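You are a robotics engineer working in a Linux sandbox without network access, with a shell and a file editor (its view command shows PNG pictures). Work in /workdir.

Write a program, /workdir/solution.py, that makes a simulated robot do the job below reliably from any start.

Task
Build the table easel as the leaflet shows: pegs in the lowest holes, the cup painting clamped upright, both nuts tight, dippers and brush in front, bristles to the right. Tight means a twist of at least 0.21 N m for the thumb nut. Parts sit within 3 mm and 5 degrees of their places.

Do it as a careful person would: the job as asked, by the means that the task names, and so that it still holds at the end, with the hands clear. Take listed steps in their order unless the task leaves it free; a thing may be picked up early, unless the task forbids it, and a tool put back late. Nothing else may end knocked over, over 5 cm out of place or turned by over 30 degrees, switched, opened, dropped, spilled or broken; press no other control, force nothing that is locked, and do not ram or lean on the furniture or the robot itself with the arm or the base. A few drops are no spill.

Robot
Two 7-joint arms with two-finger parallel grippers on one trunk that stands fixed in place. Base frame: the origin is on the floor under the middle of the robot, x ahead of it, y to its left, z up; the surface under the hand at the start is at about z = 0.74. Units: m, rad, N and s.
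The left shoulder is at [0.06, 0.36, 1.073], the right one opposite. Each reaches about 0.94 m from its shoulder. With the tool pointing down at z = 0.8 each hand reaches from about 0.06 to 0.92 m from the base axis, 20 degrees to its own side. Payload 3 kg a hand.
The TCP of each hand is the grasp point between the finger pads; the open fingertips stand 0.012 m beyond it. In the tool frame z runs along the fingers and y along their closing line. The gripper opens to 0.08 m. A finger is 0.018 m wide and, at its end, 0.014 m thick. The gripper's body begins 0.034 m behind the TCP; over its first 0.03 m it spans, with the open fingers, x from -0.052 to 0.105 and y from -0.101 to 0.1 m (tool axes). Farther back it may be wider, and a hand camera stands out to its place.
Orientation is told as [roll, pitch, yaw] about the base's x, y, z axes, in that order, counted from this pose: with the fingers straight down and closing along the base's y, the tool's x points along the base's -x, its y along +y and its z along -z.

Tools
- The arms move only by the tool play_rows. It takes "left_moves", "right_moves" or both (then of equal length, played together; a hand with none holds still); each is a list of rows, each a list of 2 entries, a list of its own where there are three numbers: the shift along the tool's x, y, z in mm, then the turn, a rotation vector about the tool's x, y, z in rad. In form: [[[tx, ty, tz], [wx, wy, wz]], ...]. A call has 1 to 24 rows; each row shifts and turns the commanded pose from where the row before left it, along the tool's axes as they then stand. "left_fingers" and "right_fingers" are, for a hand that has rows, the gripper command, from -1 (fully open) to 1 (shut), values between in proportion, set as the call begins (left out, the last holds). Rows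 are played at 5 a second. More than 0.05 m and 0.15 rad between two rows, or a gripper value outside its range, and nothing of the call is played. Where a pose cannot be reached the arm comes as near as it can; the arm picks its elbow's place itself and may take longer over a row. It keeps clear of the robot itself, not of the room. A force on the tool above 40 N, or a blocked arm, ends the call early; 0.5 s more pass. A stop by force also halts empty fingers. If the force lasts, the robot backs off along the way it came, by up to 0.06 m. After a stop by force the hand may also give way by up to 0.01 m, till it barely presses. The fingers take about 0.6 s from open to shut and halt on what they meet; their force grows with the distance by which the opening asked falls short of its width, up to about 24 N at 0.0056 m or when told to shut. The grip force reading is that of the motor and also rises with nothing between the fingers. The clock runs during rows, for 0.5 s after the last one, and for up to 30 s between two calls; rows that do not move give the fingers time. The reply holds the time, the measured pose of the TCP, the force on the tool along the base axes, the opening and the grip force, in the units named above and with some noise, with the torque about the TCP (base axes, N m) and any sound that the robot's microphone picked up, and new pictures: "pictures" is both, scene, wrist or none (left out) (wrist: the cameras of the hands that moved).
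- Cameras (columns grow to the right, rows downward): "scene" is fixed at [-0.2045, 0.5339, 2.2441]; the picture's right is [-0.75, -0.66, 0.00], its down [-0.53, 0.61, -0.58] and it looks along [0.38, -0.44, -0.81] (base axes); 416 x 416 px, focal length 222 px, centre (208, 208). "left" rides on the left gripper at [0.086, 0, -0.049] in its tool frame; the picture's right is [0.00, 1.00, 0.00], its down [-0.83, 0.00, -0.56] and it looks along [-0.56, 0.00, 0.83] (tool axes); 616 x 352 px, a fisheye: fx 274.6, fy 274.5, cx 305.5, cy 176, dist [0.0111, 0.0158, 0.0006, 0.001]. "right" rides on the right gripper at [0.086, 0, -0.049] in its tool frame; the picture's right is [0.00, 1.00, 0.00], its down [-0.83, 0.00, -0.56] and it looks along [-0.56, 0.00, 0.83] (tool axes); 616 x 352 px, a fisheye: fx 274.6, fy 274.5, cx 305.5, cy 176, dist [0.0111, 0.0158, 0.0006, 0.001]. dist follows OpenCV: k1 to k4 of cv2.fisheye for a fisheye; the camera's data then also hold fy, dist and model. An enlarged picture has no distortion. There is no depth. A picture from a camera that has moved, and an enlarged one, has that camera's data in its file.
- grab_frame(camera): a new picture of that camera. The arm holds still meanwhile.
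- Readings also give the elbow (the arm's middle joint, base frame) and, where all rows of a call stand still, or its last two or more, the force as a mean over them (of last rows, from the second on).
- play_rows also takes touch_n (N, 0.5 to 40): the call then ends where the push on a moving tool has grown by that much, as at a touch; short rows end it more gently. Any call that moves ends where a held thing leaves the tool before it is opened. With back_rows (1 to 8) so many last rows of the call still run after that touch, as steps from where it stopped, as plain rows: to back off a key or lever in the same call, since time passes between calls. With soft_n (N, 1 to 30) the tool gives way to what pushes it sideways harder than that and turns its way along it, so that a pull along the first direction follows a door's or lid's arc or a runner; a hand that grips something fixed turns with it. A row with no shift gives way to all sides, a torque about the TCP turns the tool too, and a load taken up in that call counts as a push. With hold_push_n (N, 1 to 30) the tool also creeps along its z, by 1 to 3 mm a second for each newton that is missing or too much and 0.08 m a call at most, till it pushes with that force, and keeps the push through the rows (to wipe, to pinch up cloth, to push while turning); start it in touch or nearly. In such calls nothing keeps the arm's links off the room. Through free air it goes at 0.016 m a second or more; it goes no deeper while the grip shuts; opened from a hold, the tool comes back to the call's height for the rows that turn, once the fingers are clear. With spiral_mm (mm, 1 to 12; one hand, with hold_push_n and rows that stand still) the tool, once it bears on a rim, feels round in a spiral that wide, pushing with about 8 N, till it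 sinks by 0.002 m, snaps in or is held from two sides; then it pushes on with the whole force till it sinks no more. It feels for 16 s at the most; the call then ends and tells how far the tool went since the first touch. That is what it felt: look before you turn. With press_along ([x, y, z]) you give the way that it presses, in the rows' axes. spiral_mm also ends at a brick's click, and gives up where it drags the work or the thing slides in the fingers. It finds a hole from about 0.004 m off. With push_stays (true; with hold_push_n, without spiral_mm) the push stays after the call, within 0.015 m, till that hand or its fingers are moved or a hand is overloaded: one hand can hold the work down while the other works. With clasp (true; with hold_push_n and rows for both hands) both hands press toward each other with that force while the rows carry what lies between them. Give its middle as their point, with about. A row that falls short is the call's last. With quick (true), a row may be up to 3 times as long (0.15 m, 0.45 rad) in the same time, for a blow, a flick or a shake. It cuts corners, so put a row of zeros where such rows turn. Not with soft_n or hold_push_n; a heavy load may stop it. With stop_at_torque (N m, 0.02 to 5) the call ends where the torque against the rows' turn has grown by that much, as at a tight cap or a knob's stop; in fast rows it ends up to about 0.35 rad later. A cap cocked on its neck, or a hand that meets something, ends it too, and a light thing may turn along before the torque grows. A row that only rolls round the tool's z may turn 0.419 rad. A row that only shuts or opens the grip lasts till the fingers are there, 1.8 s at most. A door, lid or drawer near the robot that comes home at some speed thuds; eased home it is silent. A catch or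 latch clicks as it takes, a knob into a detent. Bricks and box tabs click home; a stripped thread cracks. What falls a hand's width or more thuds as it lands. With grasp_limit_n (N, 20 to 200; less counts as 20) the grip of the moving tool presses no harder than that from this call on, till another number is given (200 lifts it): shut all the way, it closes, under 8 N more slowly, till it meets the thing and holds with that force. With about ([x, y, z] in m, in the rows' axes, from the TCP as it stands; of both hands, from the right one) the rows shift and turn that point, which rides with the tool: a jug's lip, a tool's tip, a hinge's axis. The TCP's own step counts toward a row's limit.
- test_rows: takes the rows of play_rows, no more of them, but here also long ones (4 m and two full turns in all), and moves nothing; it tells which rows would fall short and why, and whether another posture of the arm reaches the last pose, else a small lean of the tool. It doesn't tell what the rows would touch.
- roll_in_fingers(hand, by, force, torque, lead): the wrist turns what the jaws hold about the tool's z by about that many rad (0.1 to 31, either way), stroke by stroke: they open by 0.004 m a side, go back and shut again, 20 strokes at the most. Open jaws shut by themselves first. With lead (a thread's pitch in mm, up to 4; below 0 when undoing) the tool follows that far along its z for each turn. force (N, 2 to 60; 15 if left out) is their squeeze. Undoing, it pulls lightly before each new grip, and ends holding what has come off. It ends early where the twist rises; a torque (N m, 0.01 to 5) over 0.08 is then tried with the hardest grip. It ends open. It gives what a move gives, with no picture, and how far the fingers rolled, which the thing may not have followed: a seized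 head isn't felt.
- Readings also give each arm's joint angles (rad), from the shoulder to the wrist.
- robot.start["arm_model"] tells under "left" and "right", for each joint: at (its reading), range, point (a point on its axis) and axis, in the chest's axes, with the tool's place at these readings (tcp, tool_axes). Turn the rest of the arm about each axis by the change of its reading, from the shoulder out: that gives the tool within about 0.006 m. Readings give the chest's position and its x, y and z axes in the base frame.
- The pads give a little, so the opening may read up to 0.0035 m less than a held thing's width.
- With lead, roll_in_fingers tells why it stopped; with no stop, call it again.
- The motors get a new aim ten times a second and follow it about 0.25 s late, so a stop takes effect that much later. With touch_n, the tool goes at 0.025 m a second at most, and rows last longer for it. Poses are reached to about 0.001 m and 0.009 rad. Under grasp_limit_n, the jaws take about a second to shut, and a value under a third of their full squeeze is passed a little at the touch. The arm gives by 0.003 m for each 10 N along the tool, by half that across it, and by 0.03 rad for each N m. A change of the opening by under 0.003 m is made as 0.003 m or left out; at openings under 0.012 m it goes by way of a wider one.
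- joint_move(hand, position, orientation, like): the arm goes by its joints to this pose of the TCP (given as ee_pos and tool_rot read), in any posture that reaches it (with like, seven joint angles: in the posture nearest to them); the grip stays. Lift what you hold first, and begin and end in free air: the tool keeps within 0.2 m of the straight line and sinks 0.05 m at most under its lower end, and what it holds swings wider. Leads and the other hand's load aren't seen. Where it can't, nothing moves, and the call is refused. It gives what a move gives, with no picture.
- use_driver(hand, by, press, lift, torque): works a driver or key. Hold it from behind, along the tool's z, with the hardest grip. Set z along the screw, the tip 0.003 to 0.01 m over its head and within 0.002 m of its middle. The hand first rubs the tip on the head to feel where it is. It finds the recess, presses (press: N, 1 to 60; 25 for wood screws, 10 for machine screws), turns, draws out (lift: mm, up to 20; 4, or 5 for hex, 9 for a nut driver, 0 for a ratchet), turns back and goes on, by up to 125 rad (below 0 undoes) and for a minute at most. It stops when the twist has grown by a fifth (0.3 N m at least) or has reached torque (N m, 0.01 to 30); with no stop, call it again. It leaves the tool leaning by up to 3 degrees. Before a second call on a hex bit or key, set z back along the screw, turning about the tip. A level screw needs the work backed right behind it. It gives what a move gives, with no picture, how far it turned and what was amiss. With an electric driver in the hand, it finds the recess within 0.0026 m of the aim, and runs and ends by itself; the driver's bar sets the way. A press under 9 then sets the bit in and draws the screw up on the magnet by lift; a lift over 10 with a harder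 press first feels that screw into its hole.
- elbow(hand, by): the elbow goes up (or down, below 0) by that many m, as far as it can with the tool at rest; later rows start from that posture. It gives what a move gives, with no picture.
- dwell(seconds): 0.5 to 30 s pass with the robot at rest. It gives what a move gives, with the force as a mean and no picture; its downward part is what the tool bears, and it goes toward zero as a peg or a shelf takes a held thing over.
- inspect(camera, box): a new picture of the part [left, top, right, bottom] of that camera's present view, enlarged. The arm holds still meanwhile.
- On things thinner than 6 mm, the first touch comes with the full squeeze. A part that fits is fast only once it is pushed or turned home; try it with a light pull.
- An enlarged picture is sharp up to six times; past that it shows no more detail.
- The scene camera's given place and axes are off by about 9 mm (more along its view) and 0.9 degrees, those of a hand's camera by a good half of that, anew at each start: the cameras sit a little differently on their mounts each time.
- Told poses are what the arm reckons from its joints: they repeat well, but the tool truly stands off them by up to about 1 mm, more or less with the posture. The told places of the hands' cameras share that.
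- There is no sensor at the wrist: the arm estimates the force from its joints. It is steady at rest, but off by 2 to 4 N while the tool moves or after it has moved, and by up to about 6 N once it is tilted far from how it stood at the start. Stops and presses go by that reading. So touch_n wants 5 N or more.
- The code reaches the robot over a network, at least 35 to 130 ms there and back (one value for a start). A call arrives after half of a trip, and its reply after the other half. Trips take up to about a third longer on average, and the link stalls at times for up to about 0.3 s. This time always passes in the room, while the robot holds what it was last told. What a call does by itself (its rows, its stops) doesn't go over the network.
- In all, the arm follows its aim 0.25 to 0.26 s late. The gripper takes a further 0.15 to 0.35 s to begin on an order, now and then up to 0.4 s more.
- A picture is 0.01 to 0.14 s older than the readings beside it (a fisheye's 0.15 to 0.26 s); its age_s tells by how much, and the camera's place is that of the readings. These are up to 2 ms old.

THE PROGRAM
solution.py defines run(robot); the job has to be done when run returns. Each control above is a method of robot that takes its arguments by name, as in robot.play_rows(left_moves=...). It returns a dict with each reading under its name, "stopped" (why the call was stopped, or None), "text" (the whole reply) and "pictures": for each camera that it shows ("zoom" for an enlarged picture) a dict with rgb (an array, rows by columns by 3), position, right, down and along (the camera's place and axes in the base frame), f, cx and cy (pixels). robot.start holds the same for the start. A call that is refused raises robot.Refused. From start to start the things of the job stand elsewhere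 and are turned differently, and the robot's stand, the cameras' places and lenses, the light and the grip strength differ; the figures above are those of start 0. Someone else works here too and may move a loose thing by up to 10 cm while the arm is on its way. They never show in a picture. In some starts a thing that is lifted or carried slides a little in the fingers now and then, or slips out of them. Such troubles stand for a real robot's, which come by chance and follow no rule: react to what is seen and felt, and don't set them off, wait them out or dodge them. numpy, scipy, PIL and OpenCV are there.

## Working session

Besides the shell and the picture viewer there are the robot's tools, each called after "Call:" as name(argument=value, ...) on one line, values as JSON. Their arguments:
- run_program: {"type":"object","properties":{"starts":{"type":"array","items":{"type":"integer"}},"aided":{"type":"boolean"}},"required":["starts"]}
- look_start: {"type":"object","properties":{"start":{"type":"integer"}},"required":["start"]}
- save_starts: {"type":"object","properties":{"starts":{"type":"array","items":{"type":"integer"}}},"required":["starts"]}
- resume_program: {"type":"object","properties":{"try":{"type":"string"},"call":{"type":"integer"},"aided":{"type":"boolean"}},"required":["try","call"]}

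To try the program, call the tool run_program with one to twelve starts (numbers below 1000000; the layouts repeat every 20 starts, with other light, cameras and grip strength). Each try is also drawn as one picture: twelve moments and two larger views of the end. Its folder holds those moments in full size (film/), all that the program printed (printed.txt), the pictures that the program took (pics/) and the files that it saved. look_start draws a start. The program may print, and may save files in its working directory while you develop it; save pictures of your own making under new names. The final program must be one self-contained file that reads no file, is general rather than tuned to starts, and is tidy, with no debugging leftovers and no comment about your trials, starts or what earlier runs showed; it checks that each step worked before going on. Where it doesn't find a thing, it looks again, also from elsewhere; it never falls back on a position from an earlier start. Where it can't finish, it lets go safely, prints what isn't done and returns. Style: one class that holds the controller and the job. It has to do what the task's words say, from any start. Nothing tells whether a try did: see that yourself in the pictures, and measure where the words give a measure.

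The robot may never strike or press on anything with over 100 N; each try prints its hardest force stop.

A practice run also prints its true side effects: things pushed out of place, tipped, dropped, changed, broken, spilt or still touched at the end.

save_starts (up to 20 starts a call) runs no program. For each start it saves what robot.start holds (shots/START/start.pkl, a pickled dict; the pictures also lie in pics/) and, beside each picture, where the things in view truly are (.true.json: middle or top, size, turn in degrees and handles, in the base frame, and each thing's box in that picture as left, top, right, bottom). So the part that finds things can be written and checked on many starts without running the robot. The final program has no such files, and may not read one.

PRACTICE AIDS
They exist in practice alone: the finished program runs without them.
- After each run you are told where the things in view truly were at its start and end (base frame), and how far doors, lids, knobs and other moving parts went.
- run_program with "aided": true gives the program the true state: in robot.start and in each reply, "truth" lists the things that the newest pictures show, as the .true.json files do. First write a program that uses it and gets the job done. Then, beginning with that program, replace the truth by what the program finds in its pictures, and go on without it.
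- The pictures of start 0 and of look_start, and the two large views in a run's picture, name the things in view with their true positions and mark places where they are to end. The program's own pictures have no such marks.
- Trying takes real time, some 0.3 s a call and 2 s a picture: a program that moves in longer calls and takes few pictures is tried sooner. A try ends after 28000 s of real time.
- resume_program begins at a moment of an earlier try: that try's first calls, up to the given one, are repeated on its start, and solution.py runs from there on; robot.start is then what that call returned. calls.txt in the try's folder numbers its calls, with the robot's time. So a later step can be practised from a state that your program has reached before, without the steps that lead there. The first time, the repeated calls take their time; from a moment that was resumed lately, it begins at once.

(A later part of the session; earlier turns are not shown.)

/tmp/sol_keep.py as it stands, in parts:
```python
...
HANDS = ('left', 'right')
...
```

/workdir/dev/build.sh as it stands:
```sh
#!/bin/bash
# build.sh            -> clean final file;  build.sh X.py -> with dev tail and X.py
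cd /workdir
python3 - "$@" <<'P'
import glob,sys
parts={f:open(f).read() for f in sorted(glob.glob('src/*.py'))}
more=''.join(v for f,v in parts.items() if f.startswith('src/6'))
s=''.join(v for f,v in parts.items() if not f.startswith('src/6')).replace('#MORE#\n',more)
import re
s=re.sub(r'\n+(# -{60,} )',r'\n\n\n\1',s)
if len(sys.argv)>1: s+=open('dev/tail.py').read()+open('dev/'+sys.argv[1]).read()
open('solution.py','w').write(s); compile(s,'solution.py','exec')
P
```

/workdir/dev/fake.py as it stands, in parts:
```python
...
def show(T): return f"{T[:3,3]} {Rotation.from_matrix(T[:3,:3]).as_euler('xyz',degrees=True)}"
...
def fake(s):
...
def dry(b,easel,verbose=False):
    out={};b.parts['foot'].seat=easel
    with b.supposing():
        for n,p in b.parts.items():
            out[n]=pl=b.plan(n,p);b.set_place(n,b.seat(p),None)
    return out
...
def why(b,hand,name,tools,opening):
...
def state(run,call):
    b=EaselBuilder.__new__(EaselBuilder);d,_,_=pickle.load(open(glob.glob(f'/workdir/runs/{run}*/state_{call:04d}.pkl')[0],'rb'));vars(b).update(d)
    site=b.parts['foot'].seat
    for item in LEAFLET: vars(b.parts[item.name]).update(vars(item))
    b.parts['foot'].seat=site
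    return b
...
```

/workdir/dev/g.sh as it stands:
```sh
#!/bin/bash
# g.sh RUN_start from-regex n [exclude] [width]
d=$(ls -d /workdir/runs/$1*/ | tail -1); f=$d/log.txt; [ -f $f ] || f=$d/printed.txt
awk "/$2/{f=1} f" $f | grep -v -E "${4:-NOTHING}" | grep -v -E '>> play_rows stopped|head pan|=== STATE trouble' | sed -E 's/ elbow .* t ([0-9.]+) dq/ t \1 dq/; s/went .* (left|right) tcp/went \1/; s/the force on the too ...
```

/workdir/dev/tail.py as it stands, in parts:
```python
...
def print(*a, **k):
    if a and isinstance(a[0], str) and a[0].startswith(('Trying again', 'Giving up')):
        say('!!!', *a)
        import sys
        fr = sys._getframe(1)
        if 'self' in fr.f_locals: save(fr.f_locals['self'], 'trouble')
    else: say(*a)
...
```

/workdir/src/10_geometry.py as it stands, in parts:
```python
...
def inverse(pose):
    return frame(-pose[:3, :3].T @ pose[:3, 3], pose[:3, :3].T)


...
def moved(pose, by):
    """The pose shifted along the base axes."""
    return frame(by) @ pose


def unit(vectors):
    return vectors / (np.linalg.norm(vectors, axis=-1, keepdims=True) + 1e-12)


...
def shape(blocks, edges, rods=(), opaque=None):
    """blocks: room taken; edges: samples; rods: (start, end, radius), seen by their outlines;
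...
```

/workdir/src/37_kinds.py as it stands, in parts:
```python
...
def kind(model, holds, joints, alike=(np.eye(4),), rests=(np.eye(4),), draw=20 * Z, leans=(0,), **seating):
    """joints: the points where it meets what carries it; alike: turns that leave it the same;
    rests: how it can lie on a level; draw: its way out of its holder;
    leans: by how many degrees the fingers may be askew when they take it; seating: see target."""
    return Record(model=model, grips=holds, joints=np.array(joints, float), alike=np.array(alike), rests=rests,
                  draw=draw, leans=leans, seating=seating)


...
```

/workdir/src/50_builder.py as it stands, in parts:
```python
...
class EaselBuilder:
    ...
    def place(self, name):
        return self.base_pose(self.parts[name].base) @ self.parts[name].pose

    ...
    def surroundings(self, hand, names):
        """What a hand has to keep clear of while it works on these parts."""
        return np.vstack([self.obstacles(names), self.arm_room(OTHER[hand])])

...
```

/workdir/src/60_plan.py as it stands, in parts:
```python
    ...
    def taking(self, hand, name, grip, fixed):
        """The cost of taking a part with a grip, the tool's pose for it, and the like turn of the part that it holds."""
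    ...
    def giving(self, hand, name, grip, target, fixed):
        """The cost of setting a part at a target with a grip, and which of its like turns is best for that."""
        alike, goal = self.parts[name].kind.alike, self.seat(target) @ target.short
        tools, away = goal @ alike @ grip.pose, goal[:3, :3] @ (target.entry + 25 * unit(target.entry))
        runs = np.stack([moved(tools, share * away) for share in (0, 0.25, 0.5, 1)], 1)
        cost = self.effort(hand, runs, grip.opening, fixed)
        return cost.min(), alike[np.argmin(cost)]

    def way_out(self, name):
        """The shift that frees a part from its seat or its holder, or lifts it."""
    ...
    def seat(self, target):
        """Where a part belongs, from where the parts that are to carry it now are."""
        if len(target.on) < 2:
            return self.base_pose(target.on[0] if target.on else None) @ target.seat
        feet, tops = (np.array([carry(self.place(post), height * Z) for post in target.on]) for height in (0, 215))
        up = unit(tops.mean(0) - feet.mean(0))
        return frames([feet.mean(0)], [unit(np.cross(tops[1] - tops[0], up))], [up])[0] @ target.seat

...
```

```bash
cd /workdir && dev/g.sh 042_start132 'site' 100 'XXX|detect|gap|went|play|slide' 190
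```

```text
[38] site [-215. 270. 0.] [ 0. 0. 30.] [676.83 66.8 752. ] [ 0. 0. 26.5]
[38] === STATE survey robot time 63.0 real 269
[38] TAKE foot left 0.8 [749.65 98.9 773.74] [ 0.03 0.01 -126.09] opening 61
[40] fit v19 FOOT share 0.87 score 0.86 n 713 change [-0.49 -0.98 0.05 0.03 0.14 0.02]
[40] obs foot [731.55 75.49 752.75] [ 0.07 0.14 -126.05]
[43] fingers left 0 44.2 28.1 F [1.2 0.2 1.1]
[44] PUT foot
[51] STOP stopped in row 10 (left hand): touch
[52] fingers left 61 61.199999999999996 0.1 F [0.5 0.5 1.4]
[57] fingers left 80.0 80.0 0.2 F [0.9 0.4 1.4]
[58] fit v20 FOOT share 0.91 score 0.90 n 973 change [-0.38 -0.9 0.95 -0.16 -0.08 0.25]
[58] obs foot [676.83 66.26 752.08] [-0.02 -0.01 26.76]
[58] === STATE foot robot time 128.1 real 322
[58] TAKE right upright left 9.2 [899.17 343.73 956. ] [ 0. -50. -3.5] opening 40
[60] fit v21 UPRIGHT share 0.78 score 0.72 n 241 change [-1.75 -1.41 2.4 -0.06 0.05 -0.56]
[60] obs right upright [898.13 342.7 756.79] [-0.02 -0.1 -3.7 ]
[63] fingers left 0 24.0 27.9 F [1.1 0.4 1.6]
[64] PUT right upright
[70] fit v22 UPRIGHT share 0.79 score 0.75 n 163 change [ 0.56 -2.41 0.11 -0.43 0.36 0.12]
[70] fit v22 FOOT share 0.91 score 0.90 n 372 change [ 1.27 1.67 -0.42 -0.04 0.01 0.03]
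[70] obs right upright [753.88 -7.05 790.96] [-0.04 0.15 26.81]
[70] obs foot [676.61 66.77 752.12] [-0.04 -0.01 26.84]
[72] fit v23 UPRIGHT share 0.79 score 0.76 n 169 change [-2.24 -0.71 -0.58 -0.17 0.44 0.36]
[72] fit v23 FOOT share 0.88 score 0.87 n 283 change [-0.98 1.1 -1.25 -0.02 0.23 0.28]
[72] obs right upright [753.4 -7.88 791.09] [-0.09 0.29 26.8 ]
[72] obs foot [676.21 66.82 752.05] [-0.04 0.01 26.92]
[74] fit v24 UPRIGHT share 0.80 score 0.77 n 174 change [-1. -1.51 -0.13 -0.14 0.29 0.16]
[74] fit v24 FOOT share 0.88 score 0.87 n 294 change [ 0.81 0.19 -0.59 0.08 0.06 -0.02]
[74] obs right upright [753.44 -7.78 791.04] [-0.09 0.33 26.82]
[74] obs foot [676.32 66.69 752.01] [-0.02 0.02 26.91]
[76] fit v25 UPRIGHT share 0.81 score 0.77 n 156 change [ 0.03 -0.85 2.29 -0.3 -0.11 0.07]
[76] fit v25 FOOT share 0.91 score 0.90 n 368 change [ 1.61 1.91 2.03 0.34 -0.37 -0.02]
[76] obs right upright [753.65 -7.7 791.13] [-0.12 0.31 26.89]
[76] obs foot [676.41 66.97 752.05] [ 0.02 -0.02 26.9 ]
[76] INHAND right upright [-0.84 -0.2 0.94 -0.01 0.25 -0.2 ]
[84] fingers left 40 40.0 0.0 F [1.6 0.6 0.6]
[89] fit v26 UPRIGHT share 0.82 score 0.72 n 471 change [ 0.97 0.65 0.1 0.12 -0.14 0.07]
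[89] fit v26 FOOT share 0.82 score 0.81 n 783 change [ 0.69 0.89 -0.86 0.14 -0.12 0.11]
[89] obs right upright [753.39 -5.7 755.82] [ 0.2 -0.15 27.01]
[89] obs foot [676.57 67.09 751.84] [ 0.13 -0.08 26.97]
[89] off seat [ 0.46 0.3 0.15 0.08 -0.06 0.04]
[89] === STATE right upright robot time 180.2 real 402
[89] TAKE left upright left 1.8 [905.28 443.54 956. ] [ 0. -40. -3.5] opening 40
[91] fingers left 80.0 80.0 0.0 F [1.9 0.2 1.1]
[92] fit v27 UPRIGHT share 0.68 score 0.65 n 341 change [ 0.2 -0.24 1.47 -0.09 -0.58 -0.17]
[92] obs left upright [905.32 443.37 756.43] [-0.08 -0.39 -3.6 ]
[95] fingers left 0 24.0 28.0 F [1.2 0. 0.3]
[96] PUT left upright
[101] fit v28 UPRIGHT share 0.75 score 0.71 n 111 change [-0.74 2.72 1.28 0.02 -0.01 0.46]
[101] fit v28 FOOT share 0.88 score 0.87 n 238 change [ 0.03 0.57 -0.35 0.05 0.08 -0.08]
[101] obs left upright [663.28 172.7 791.35] [ -0.15 0.02 -153.29]
[101] obs foot [676.4 67.17 751.84] [ 0.13 -0.07 26.9 ]
[105] fit v29 UPRIGHT share 0.78 score 0.73 n 136 change [ 1.82 -0.61 0.74 -0.29 -0.06 0.2 ]
[105] fit v29 FOOT share 0.85 score 0.84 n 222 change [-0.71 0.87 -0.26 0.11 0.08 0.11]
[105] obs left upright [662.76 172.69 791.88] [ -0.2 -0.02 -153.2 ]
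[105] obs foot [675.78 67.52 751.8 ] [ 0.14 -0.06 26.98]
[105] INHAND left upright [-0.07 0.19 -0.79 -0.03 0.03 -0.15]
[109] STOP stopped in row 22 (left hand): touch
[110] fingers left 40 40.0 0.0 F [0.8 0.6 0.6]
[114] fingers left 80.0 80.0 0.1 F [0.9 0. 0.8]
[115] fit v30 UPRIGHT share 0.79 score 0.68 n 471 change [ 0.13 1.28 1.15 -0.23 0.15 -0.05]
[115] fit v30 FOOT share 0.92 score 0.90 n 646 change [-0.26 0.61 0.1 -0.06 -0.01 -0.06]
[115] obs left upright [661.38 173.16 756.59] [-0.13 0.03 26.98]
[115] obs foot [675.68 67.62 751.76] [ 0.06 -0.09 26.96]
[115] off seat [ 0.12 0.55 0.67 -0.19 0.12 0.02]
[115] === STATE left upright robot time 227.1 real 469
[115] !!! Trying again: no hand can bring the right peg to its seat.
[115] SEEK right peg [ 797.19 -110.89 768. ] [ 0. -3. -3.5]
[117] fit v31 PEG share 0.95 score 0.92 n 86 change [-3.34 -0.27 0.09 0. -1.05 -0.14]
[117] sought right peg loose [ 793.83 -110.95 767.91] [ 0.01 -4.05 -3.64]
[117] !!! Trying again: no hand can bring the right peg to its seat.
[117] SEEK right peg [ 793.83 -110.95 767.91] [ 0.01 -4.05 -3.64]
[119] fit v32 PEG share 0.92 score 0.90 n 86 change [-3.2 -0.67 2.34 -0. -0.98 -0.15]
[119] sought right peg loose [ 793.84 -111.36 770.17] [ 0.01 -3.98 -3.65]
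[119] !!! Trying again: no hand can bring the right peg to its seat.
[119] SEEK right peg [ 793.84 -111.36 770.17] [ 0.01 -3.98 -3.65]
[121] fit v33 PEG share 0.91 score 0.88 n 86 change [-2.22 -2.51 1.08 -0. -0.97 -0.73]
[121] sought right peg loose [ 794.77 -113.25 768.96] [ 0.04 -3.97 -4.24]
[121] !!! Trying again: no hand can bring the right peg to its seat.
[121] SEEK right peg [ 794.77 -113.25 768.96] [ 0.04 -3.97 -4.24]
[123] fit v34 PEG share 0.93 score 0.91 n 86 change [-1.52 -0.08 0.12 -0. -0.5 -0.69]
[123] sought right peg loose [ 795.67 -110.88 768.04] [ 0.04 -3.5 -4.2 ]
[123] !!! Trying again: no hand can bring the right peg to its seat.
[123] SEEK right peg [ 795.67 -110.88 768.04] [ 0.04 -3.5 -4.2 ]
[125] fit v35 PEG share 0.97 score 0.73 n 46 change [-0. 2.75 -2.62 -0. -0.32 -0.26]
[125] sought right peg loose [ 797.49 -108.15 765.39] [ 0.01 -3.32 -3.76]
[125] !!! Trying again: no hand can bring the right peg to its seat.
[125] SEEK right peg [ 797.49 -108.15 765.39] [ 0.01 -3.32 -3.76]
[127] fit v36 PEG share 0.93 score 0.92 n 85 change [-2.11 1.43 -1.42 -0. 0.07 -0.28]
[127] sought right peg loose [ 795.25 -109.34 766.47] [ 0.01 -2.93 -3.78]
[127] !!! Trying again: no hand can bring the right peg to its seat.
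[127] SEEK right peg [ 795.25 -109.34 766.47] [ 0.01 -2.93 -3.78]
[129] fit v37 PEG share 0.94 score 0.72 n 41 change [-0. -0.77 0.93 -0. 0.12 -0.09]
[129] sought right peg loose [ 797.09 -111.65 768.93] [ 0. -2.88 -3.59]
[129] !!! Giving up: no hand can bring the right peg to its seat. Not done: right peg, left peg, ledge, painting, clamp, rail, right washer, left washer, right nut, left nut, right dipper, l
```

```bash
cd /workdir && python3 dev/v.py 042_start131 '[79,84,85,86,87,89]' 3 600; ls runs/042_start131/film | head -20; sed -n '440,450p' runs/042_start131/calls.txt; for s in 119 133 125; do dev/g.sh 042_start$s 'site' 2000 | grep -B9 -A16 'left the tool' | head -34; echo; done
```

```text
00_0s.png
01_41s.png
02_106s.png
03_152s.png
04_221s.png
05_308s.png
06_431s.png
07_596s.png
08_912s.png
09_1093s.png
10_1276s.png
11_1428s.png
440 962.4 s joint_move
441 962.5 s inspect
442 964.8 s play_rows
443 1028.2 s roll_in_fingers
444 1029.1 s play_rows
445 1092.8 s roll_in_fingers
446 1093.8 s play_rows
447 1150.7 s roll_in_fingers
448 1152.3 s play_rows
449 1155.9 s joint_move
450 1156.9 s play_rows
[240] went right [ 410. -403. 1123.] tw -38 lean 0.00 t 427.6 dq 0.0
[241] went left [759. 317. 822.] tw -39 lean 0.00 t 430.8 dq 0.02
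[242] fit v49 CLAMP share 0.92 score 0.85 n 275 change [ 3.34 0.11 -1.62 0.04 0.32 -1.37]
[242] obs clamp [762.53 290.26 751.51] [-0.04 0.27 0.51]
[243] play left {'left_fingers': -0.5249999999999999} to [762.49 318.29 796.5 ] err [0.21 0.51 0.1 ] [-0.49 -2.23 0.23] F [-0.9 0.7 1. ] w 61.0
[244] play left {'touch_n': 7} to [762.35 318.27 766.5 ] err [-0.35 0.53 0.7 ] [-0.49 -2.24 -0.77] F [-1.2 0.2 1.5] w 61.0
[245] fingers left 0 48.5 43.1 F [-1. 0.2 1.6]
[246] play left {} to [762.35 318.27 796.5 ] err [-0.25 0.73 0.2 ] [-0.49 -0.24 -1.78] F [-0.4 0.5 0.2] w 48.5
[246] PUT clamp
[247] STOP stopped in row 5 (left hand): the held thing left the tool; the commanded pose is now the measured one
[247] !!! Trying again: the clamp slipped out of the fingers.
[247] SEEK clamp [762.38 291.15 911.82] [-0.04 0.36 0.56]
[248] went left [ 762. 374. 1035.] tw -43 lean 0.16 t 441.9 dq 0.01
[249] fingers left 80.0 79.9 0.1 F [0.9 0.7 1.1]
[250] detect [0.85 0.63 0.44 0.41 0.41 0.37]
[250] fit v50 CLAMP share 0.85 score 0.71 n 437 change [-0.01 0.11 0.09 -0.08 -0.05 0.01]
[250] fit v50 CLAMP share 0.66 score 0.60 n 437 change [-0.03 0.09 1.24 0.42 -0.49 0.02]
[250] found clamp [763.54 296.03 752. ] [0. 0. 6.45]
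[250] sought clamp loose [763.54 296.03 752. ] [0. 0. 6.45]
[250] TAKE clamp left 6.3 [760.4 323.86 767. ] [ 0. -0. -83.55] opening 61
[251] went left [760. 324. 822.] tw -35 lean 0.00 t 446.0 dq 0.01
[252] fit v51 CLAMP share 0.91 score 0.89 n 275 change [-1.09 -0.03 -2.46 -0.07 -0.34 -0.09]
[252] obs clamp [762.53 296.23 751.26] [-0.18 -0.23 6.37]
[253] play left {'left_fingers': -0.5249999999999999} to [759.24 324.18 796.17] err [-0.54 -0.18 -0.07] [-3.71 0.23 -1.64] F [-1. 0.2 0.7] w 61.0
[254] play left {'touch_n': 7} to [759.36 324.1 766.17] err [-0.26 -0.2 0.33] [-3.71 0.23 -1.64] F [-0.2 1.4 1.3] w 61.0
[255] fingers left 0 48.5 42.7 F [0. 1.4 1. ]

[179] off seat [-0.07 -0.42 -0.1 0.06 -0.86 -0.27]
[179] === STATE left peg robot time 332.4 real 566
[179] TAKE clamp left 14.9 [721.64 360.12 777. ] [ 0. -0. 86.] opening 55
[181] went left [722. 360. 831.] tw 131 lean 0.00 t 355.2 dq 0.03
[182] fit v39 CLAMP share 0.93 score 0.85 n 211 change [ 0.12 0.62 -0.26 -0.21 0.43 0.04]
[182] obs clamp [720.39 344.64 751.91] [ -0.19 0.19 176.04]
[183] play left {'left_fingers': -0.375} to [721.23 359.43 806.96] err [ 0.57 0.67 -0.06] [ 0.41 -2.86 -5.29] F [ 2.5 0.1 -2.8] w 55.0
[184] play left {'touch_n': 7} to [721.34 359.53 776.96] err [0.16 0.27 0.14] [ 0.41 -2.86 -5.29] F [-0.1 -0.4 -0.1] w 55.0
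[185] fingers left 0 48.300000000000004 39.7 F [-0.7 0. 0.3]
[186] STOP stopped in row 9 (left hand): the held thing left the tool; the commanded pose is now the measured one
[186] play left {} to [721.34 359.53 806.96] err [-0.64 0.47 0.04] [ 0.41 -1.86 -5.29] F [ 0.5 0.1 -1.5] w 38.2
[186] !!! Trying again: the left hand did not get there (stopped in row 9 (left hand): the held thing left the tool; the commanded pose is now the measured one).
[186] PUT clamp
[187] !!! Trying again: the clamp slipped out of the fingers.
[187] SEEK clamp [720.02 345. 844.83] [ -0.13 0.21 176.34]
[188] went left [ 699. 263. 1034.] tw 126 lean 0.16 t 366.6 dq 0.01
[189] fingers left 80.0 80.0 0.2 F [0. 0.8 0.3]
[190] detect [0.8 0.74 0.6 0.6 0.49 0.43]
[190] fit v40 CLAMP share 0.83 score 0.65 n 437 change [ 0.02 0.52 -0.5 -0.15 -0.07 0.01]
[190] fit v40 CLAMP share 0.68 score 0.67 n 437 change [-0.01 -0.01 -0.65 -0.25 0.05 -0.02]
[190] found clamp [722.19 347.08 752. ] [ 0. 0. 176.67]
[190] sought clamp loose [722.19 347.08 752. ] [ 0. 0. 176.67]
[190] TAKE ledge left 17.3 [648.43 292.36 768. ] [ 0. -0. -90.67] opening 60
[191] went left [649. 293. 824.] tw -39 lean 0.01 t 374.6 dq 0.04
[192] fit v41 LEDGE share 0.91 score 0.90 n 335 change [-0.39 -0.6 0.15 0.13 -0.3 0.17]
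[192] obs ledge [648.37 319.87 752.06] [ 0.12 -0.22 -0.5 ]
[193] play left {'left_fingers': -0.5} to [647.95 291.78 798. ] err [-0.05 -0.58 -1.1 ] [-0.04 -0.94 -2.46] F [ 1.8 -0.7 -1.8] w 60.0
[194] play left {'touch_n': 7} to [648.07 291.84 768. ] err [-0.27 -0.64 0.2 ] [-2.04 -0.94 -2.46] F [0.5 0.9 0. ] w 60.0

[276] TAKE rail left 2.8 [789.47 513.65 766.5 ] [ 0. -0. -77.05] opening 36
[278] went left [790. 513. 822.] tw -44 lean 0.00 t 518.6 dq 0.01
[279] fit v56 RAIL share 0.88 score 0.82 n 237 change [-0.1 -0.61 -0.56 0.06 0.16 -0.03]
[279] obs rail [792.87 498.6 751.86] [ 0.06 0.03 12.92]
[280] play left {'left_fingers': 0.09999999999999998} to [789.55 513.18 796.38] err [-0.25 -0.38 0.32] [-1.79 -0.9 -2.27] F [ 0.5 -0.9 -0.3] w 35.9
[281] play left {'touch_n': 7} to [789.53 513.21 766.38] err [ 0.07 -0.91 1.32] [-1.79 -0.9 -2.27] F [ 1. -1.3 -1.1] w 35.9
[282] fingers left 0 23.099999999999998 34.3 F [ 1.1 -1.3 -1.2]
[283] play left {} to [789.53 513.21 796.38] err [-0.33 -0.81 1.02] [-1.79 -0.9 -2.27] F [ 0.2 -1.9 -1.4] w 23.1
[283] PUT rail
[284] >> joint_move stopped (left hand): the held thing left the tool; the commanded pose is now the measured one
[284] STOP stopped (left hand): the held thing left the tool; the commanded pose is now the measured one
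[284] !!! Trying again: the rail slipped out of the fingers.
[284] SEEK rail [792.6 287.37 954.32] [-0.97 -1.39 21.55]
[285] went left [ 751. 359. 1035.] tw -12 lean 0.13 t 529.1 dq 0.02
[286] fingers left 80.0 80.10000000000001 0.1 F [-0.4 -0.4 -0.3]
[287] detect [0.85 0.54 0.27 0.27 0.22 0.22]
[287] found rail [782.23 410.52 752. ] [ 0. 0. 11.47]
[287] sought rail loose [782.23 410.52 752. ] [ 0. 0. 11.47]
[287] TAKE rail left 1.9 [782.23 410.52 766.5 ] [ 0. -0. -78.53] opening 36
[288] went left [782. 410. 821.] tw -37 lean 0.00 t 532.9 dq 0.01
[289] fit v58 RAIL share 0.93 score 0.89 n 203 change [-2.1 -0.33 -0.39 0.26 0.1 -0.15]
[289] obs rail [780.45 410.17 751.91] [ 0.19 -0.03 11.34]
[290] play left {'left_fingers': 0.09999999999999998} to [780.46 410.02 796.41] err [-0.26 0.18 0.19] [ 0.27 -3.07 5.16] F [ 0. -0.8 -0.5] w 36.4
[291] play left {'touch_n': 7} to [780.45 410.12 766.41] err [0.15 0.28 0.79] [ 0.27 -3.07 5.16] F [ 1.6 -1. -0.2] w 36.4
[292] fingers left 0 23.099999999999998 33.7 F [ 1.1 -1. 0.1]
[293] play left {} to [780.45 410.12 796.41] err [-0.05 0.18 0.29] [ 0.27 -3.07 5.16] F [ 1.1 -1.2 -2.1] w 23.1
[293] PUT rail
```

View /tmp/a.png

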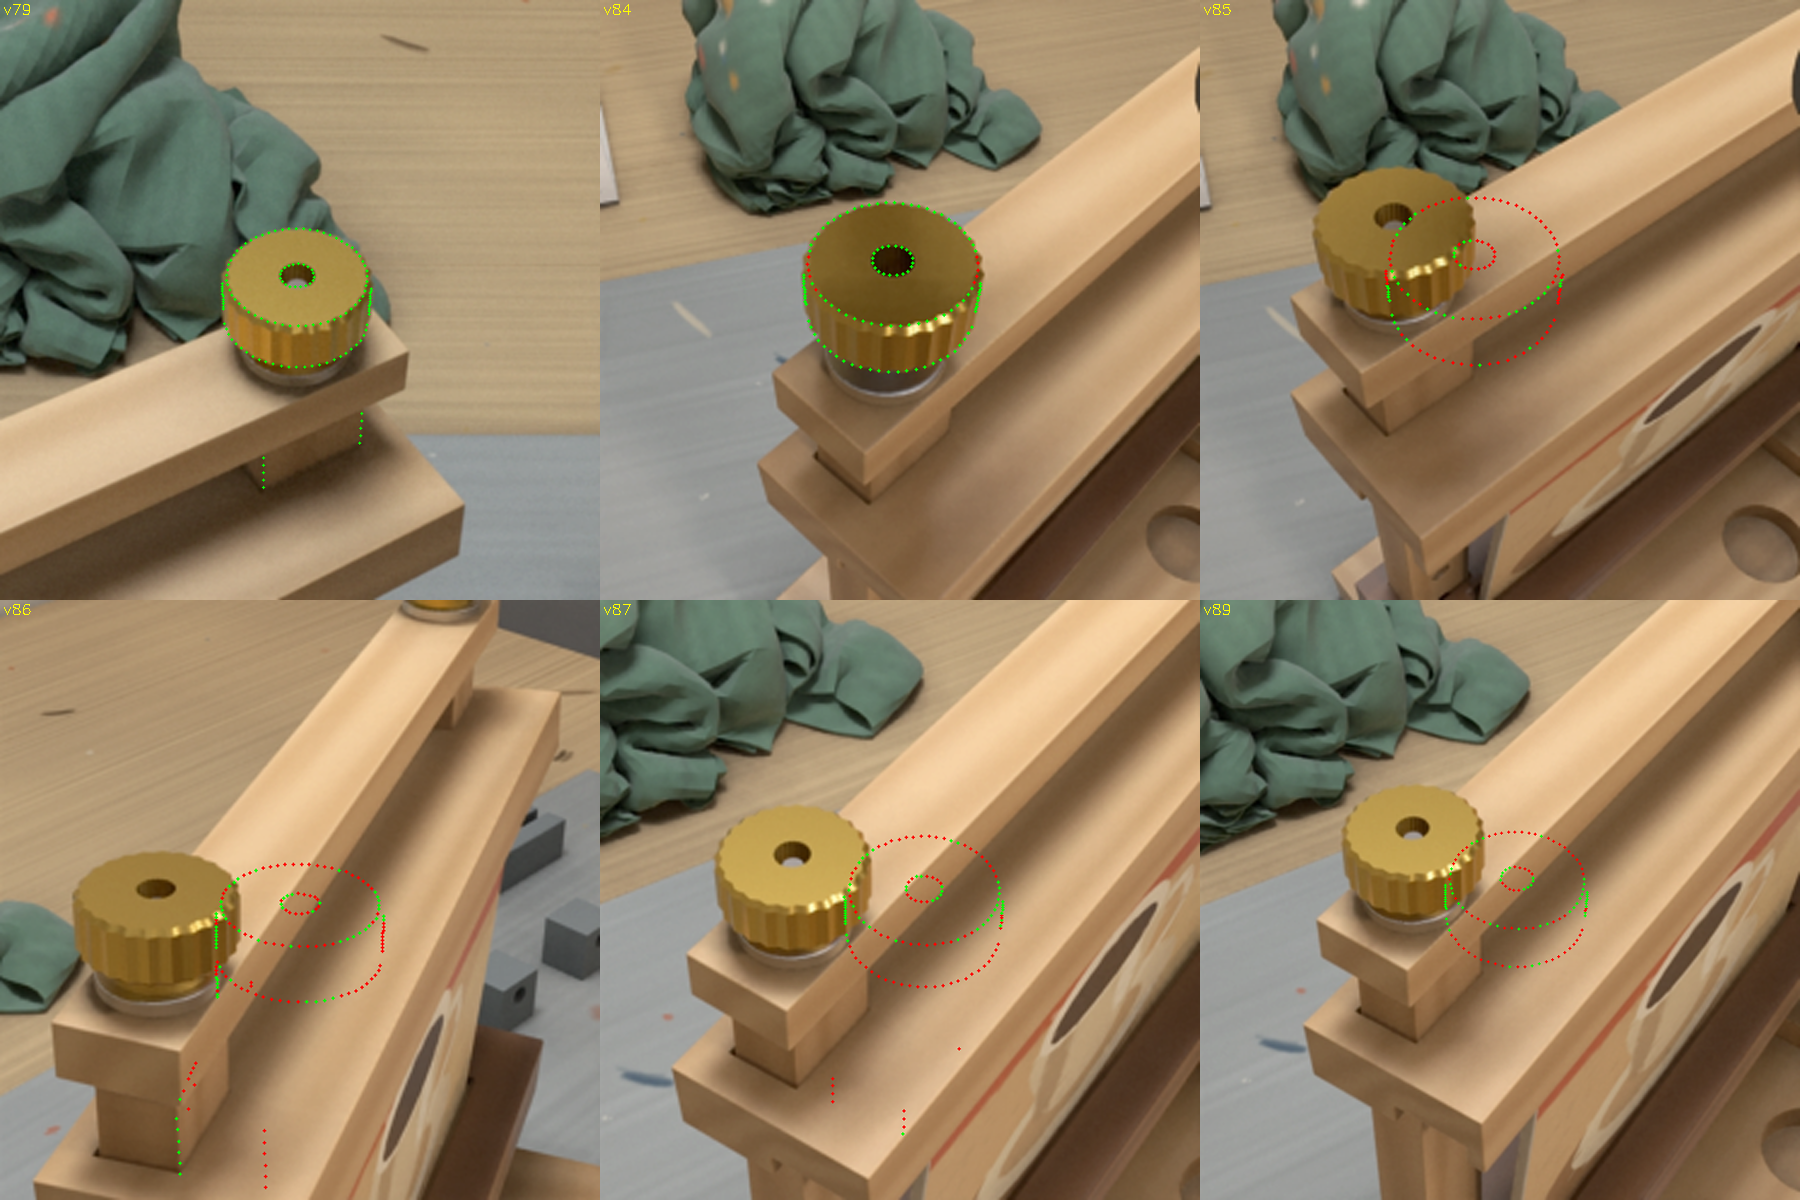

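```bash
cd /workdir && python3 - <<'E'
import cv2,numpy as np
d='runs/042_start131/film/'
a=[cv2.imread(d+f) for f in ('08_912s.png','09_1093s.png','10_1276s.png')]
print(a[0].shape)
h,w=a[0].shape[:2]
diff=[cv2.absdiff(a[0],a[1]),cv2.absdiff(a[1],a[2])]
im=np.vstack([np.hstack(a),np.hstack(diff+[cv2.absdiff(a[0],a[2])])])
s=1800/im.shape[1]
cv2.imwrite('/tmp/a.png',cv2.resize(im,None,fx=s,fy=s,interpolation=cv2.INTER_CUBIC))
E
grep -h -A1 "roll_in_fingers strokes" runs/04[02]_*/log.txt | grep "play" | sed -E 's/.*(play [a-z]+).*err (\[[^]]*\]).* F (\[[^]]*\]) w/\1 \2 \3/' | awk '{print $NF}' | sort -n | uniq -c
```

```text
(400, 640, 3)
      4 0.679]
      5 0.826]
      5 0.927]
      4 0.956]
      2 38.7
      6 38.8
      2 38.9
      2 39.0
      1 39.2
      4 39.3
      5 39.4
      6 39.5
      2 39.6
      2 39.8
      1 40.2
      1 40.3
      1 41.3
      3 41.6
      3 41.7
     13 41.8
     12 41.9
```

View /tmp/a.png

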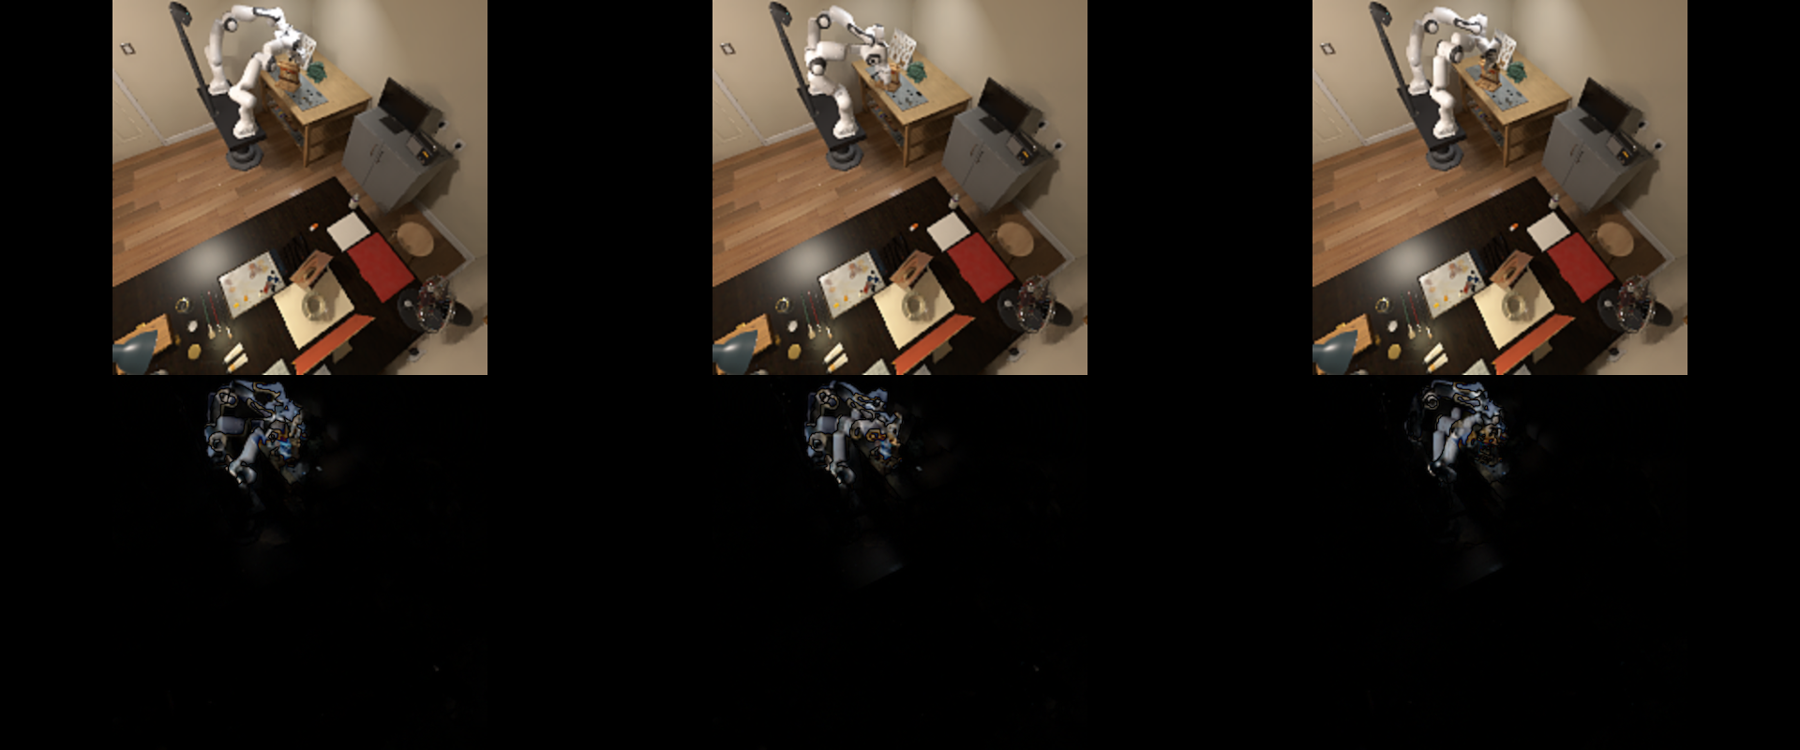

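```bash
cd /workdir && cat > /tmp/t2.py <<'E'
exec(open('/workdir/dev/fake.py').read())
b=state('042_start132',38)
print({n:show(inverse(b.tray)@b.place(n)) for n in b.parts if 'nut' in n or 'dipper' in n})
site=b.parts['foot'].seat
out=dry(b,site);print(' '.join(f"{p.hand[0]}{p.cost:.0f}" if p else 'NONE' for p in out.values()))
b=state('042_start132',115)
n='right peg';part=b.parts[n]
for hand in HANDS:
    fixed=b.surroundings(hand,[n])
    for g in part.kind.grips:
        c,tool,like=b.taking(hand,n,g,fixed);c2,turn=b.giving(hand,n,g,part,fixed)
        goal=b.seat(part)@part.short;away=goal[:3,:3]@(part.entry+25*unit(part.entry));t=goal@g.pose
        t0=b.place(n)@g.pose
        print(hand,round(c,1),round(c2,1),'take',why(b,hand,n,np.array([t0,moved(t0,b.way_out(n))]),g.opening),'give',why(b,hand,n,np.array([moved(t,s*away) for s in(0,.5,1)]),g.opening))
E
python3 /tmp/t2.py
```

```text
{'right nut': '[-171.46   39.32    0.  ] [0.  0.  3.5]', 'left nut': '[-151.13   95.4     0.  ] [0.  0.  3.5]', 'right dipper': '[-167.62  -90.14    0.  ] [0.  0.  3.5]', 'left dipper': '[-169.38  -28.71    0.  ] [0.   0.   3.51]'}
l1 l9 l2 NONE r13 l11 r12 l3 l5 r2 r7 r2 r3 r2 r2 l10
left inf 7.1 take strain 1.08 [(-14.0, 'body2', 'right upright'), (-13.9, 'body1', 'right upright'), (-7.1, 'bump', 'right upright'), (-1.6, 'fing', 'left nut')] give strain 0.23 [(5.5, 'blackbox', 'right upright')]
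left inf 10.4 take strain 1.15 [(-14.0, 'body2', 'right upright'), (-13.9, 'body1', 'right upright'), (-7.2, 'bump', 'right upright'), (-1.4, 'fing', 'left nut')] give strain 0.16 [(3.1, 'blackbox', 'right upright')]
left inf 4.5 take strain 1.01 [(-14.0, 'body2', 'right upright'), (-13.9, 'body1', 'right upright'), (-7.1, 'bump', 'right upright'), (-1.8, 'fing', 'left nut')] give strain 0.30 [(8.0, 'blackbox', 'right upright')]
left inf 10.4 take strain 1.11 [(-14.0, 'body2', 'right upright'), (-13.9, 'body1', 'right upright'), (-7.1, 'bump', 'right upright'), (0.3, 'fing', 'left nut')] give strain 0.23 [(3.5, 'blackbox', 'right upright')]
left inf inf take strain 1.18 [(-14.0, 'body2', 'right upright'), (-13.9, 'body1', 'right upright'), (-7.2, 'bump', 'right upright'), (0.5, 'fing', 'left nut')] give strain 0.16 [(1.1, 'blackbox', 'right upright')]
left inf 7.2 take strain 1.04 [(-14.0, 'body2', 'right upright'), (-13.9, 'body1', 'right upright'), (-7.1, 'bump', 'right upright'), (0.0, 'fing', 'left nut')] give strain 0.30 [(6.0, 'blackbox', 'right upright')]
right inf 7.1 take strain 0.03 [(-14.0, 'body2', 'right upright'), (-13.9, 'body1', 'right upright'), (-7.1, 'bump', 'right upright'), (-1.6, 'fing', 'left nut')] give strain 0.25 [(5.5, 'blackbox', 'right upright')]
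right inf 10.2 take strain 0.00 [(-14.0, 'body2', 'right upright'), (-13.9, 'body1', 'right upright'), (-7.2, 'bump', 'right upright'), (-1.4, 'fing', 'left nut')] give strain 0.15 [(3.1, 'blackbox', 'right upright')]
right inf 4.8 take strain 0.13 [(-14.0, 'body2', 'right upright'), (-13.9, 'body1', 'right upright'), (-7.1, 'bump', 'right upright'), (-1.8, 'fing', 'left nut')] give strain 0.36 [(8.0, 'blackbox', 'right upright')]
right inf 10.4 take strain 0.03 [(-14.0, 'body2', 'right upright'), (-13.9, 'body1', 'right upright'), (-7.1, 'bump', 'right upright'), (0.3, 'fing', 'left nut')] give strain 0.24 [(3.5, 'blackbox', 'right upright')]
right inf inf take strain 0.00 [(-14.0, 'body2', 'right upright'), (-13.9, 'body1', 'right upright'), (-7.2, 'bump', 'right upright'), (0.5, 'fing', 'left nut')] give strain 0.14 [(1.1, 'blackbox', 'right upright')]
right inf 7.4 take strain 0.12 [(-14.0, 'body2', 'right upright'), (-13.9, 'body1', 'right upright'), (-7.1, 'bump', 'right upright'), (0.0, 'fing', 'left nut')] give strain 0.35 [(6.0, 'blackbox', 'right upright')]
```

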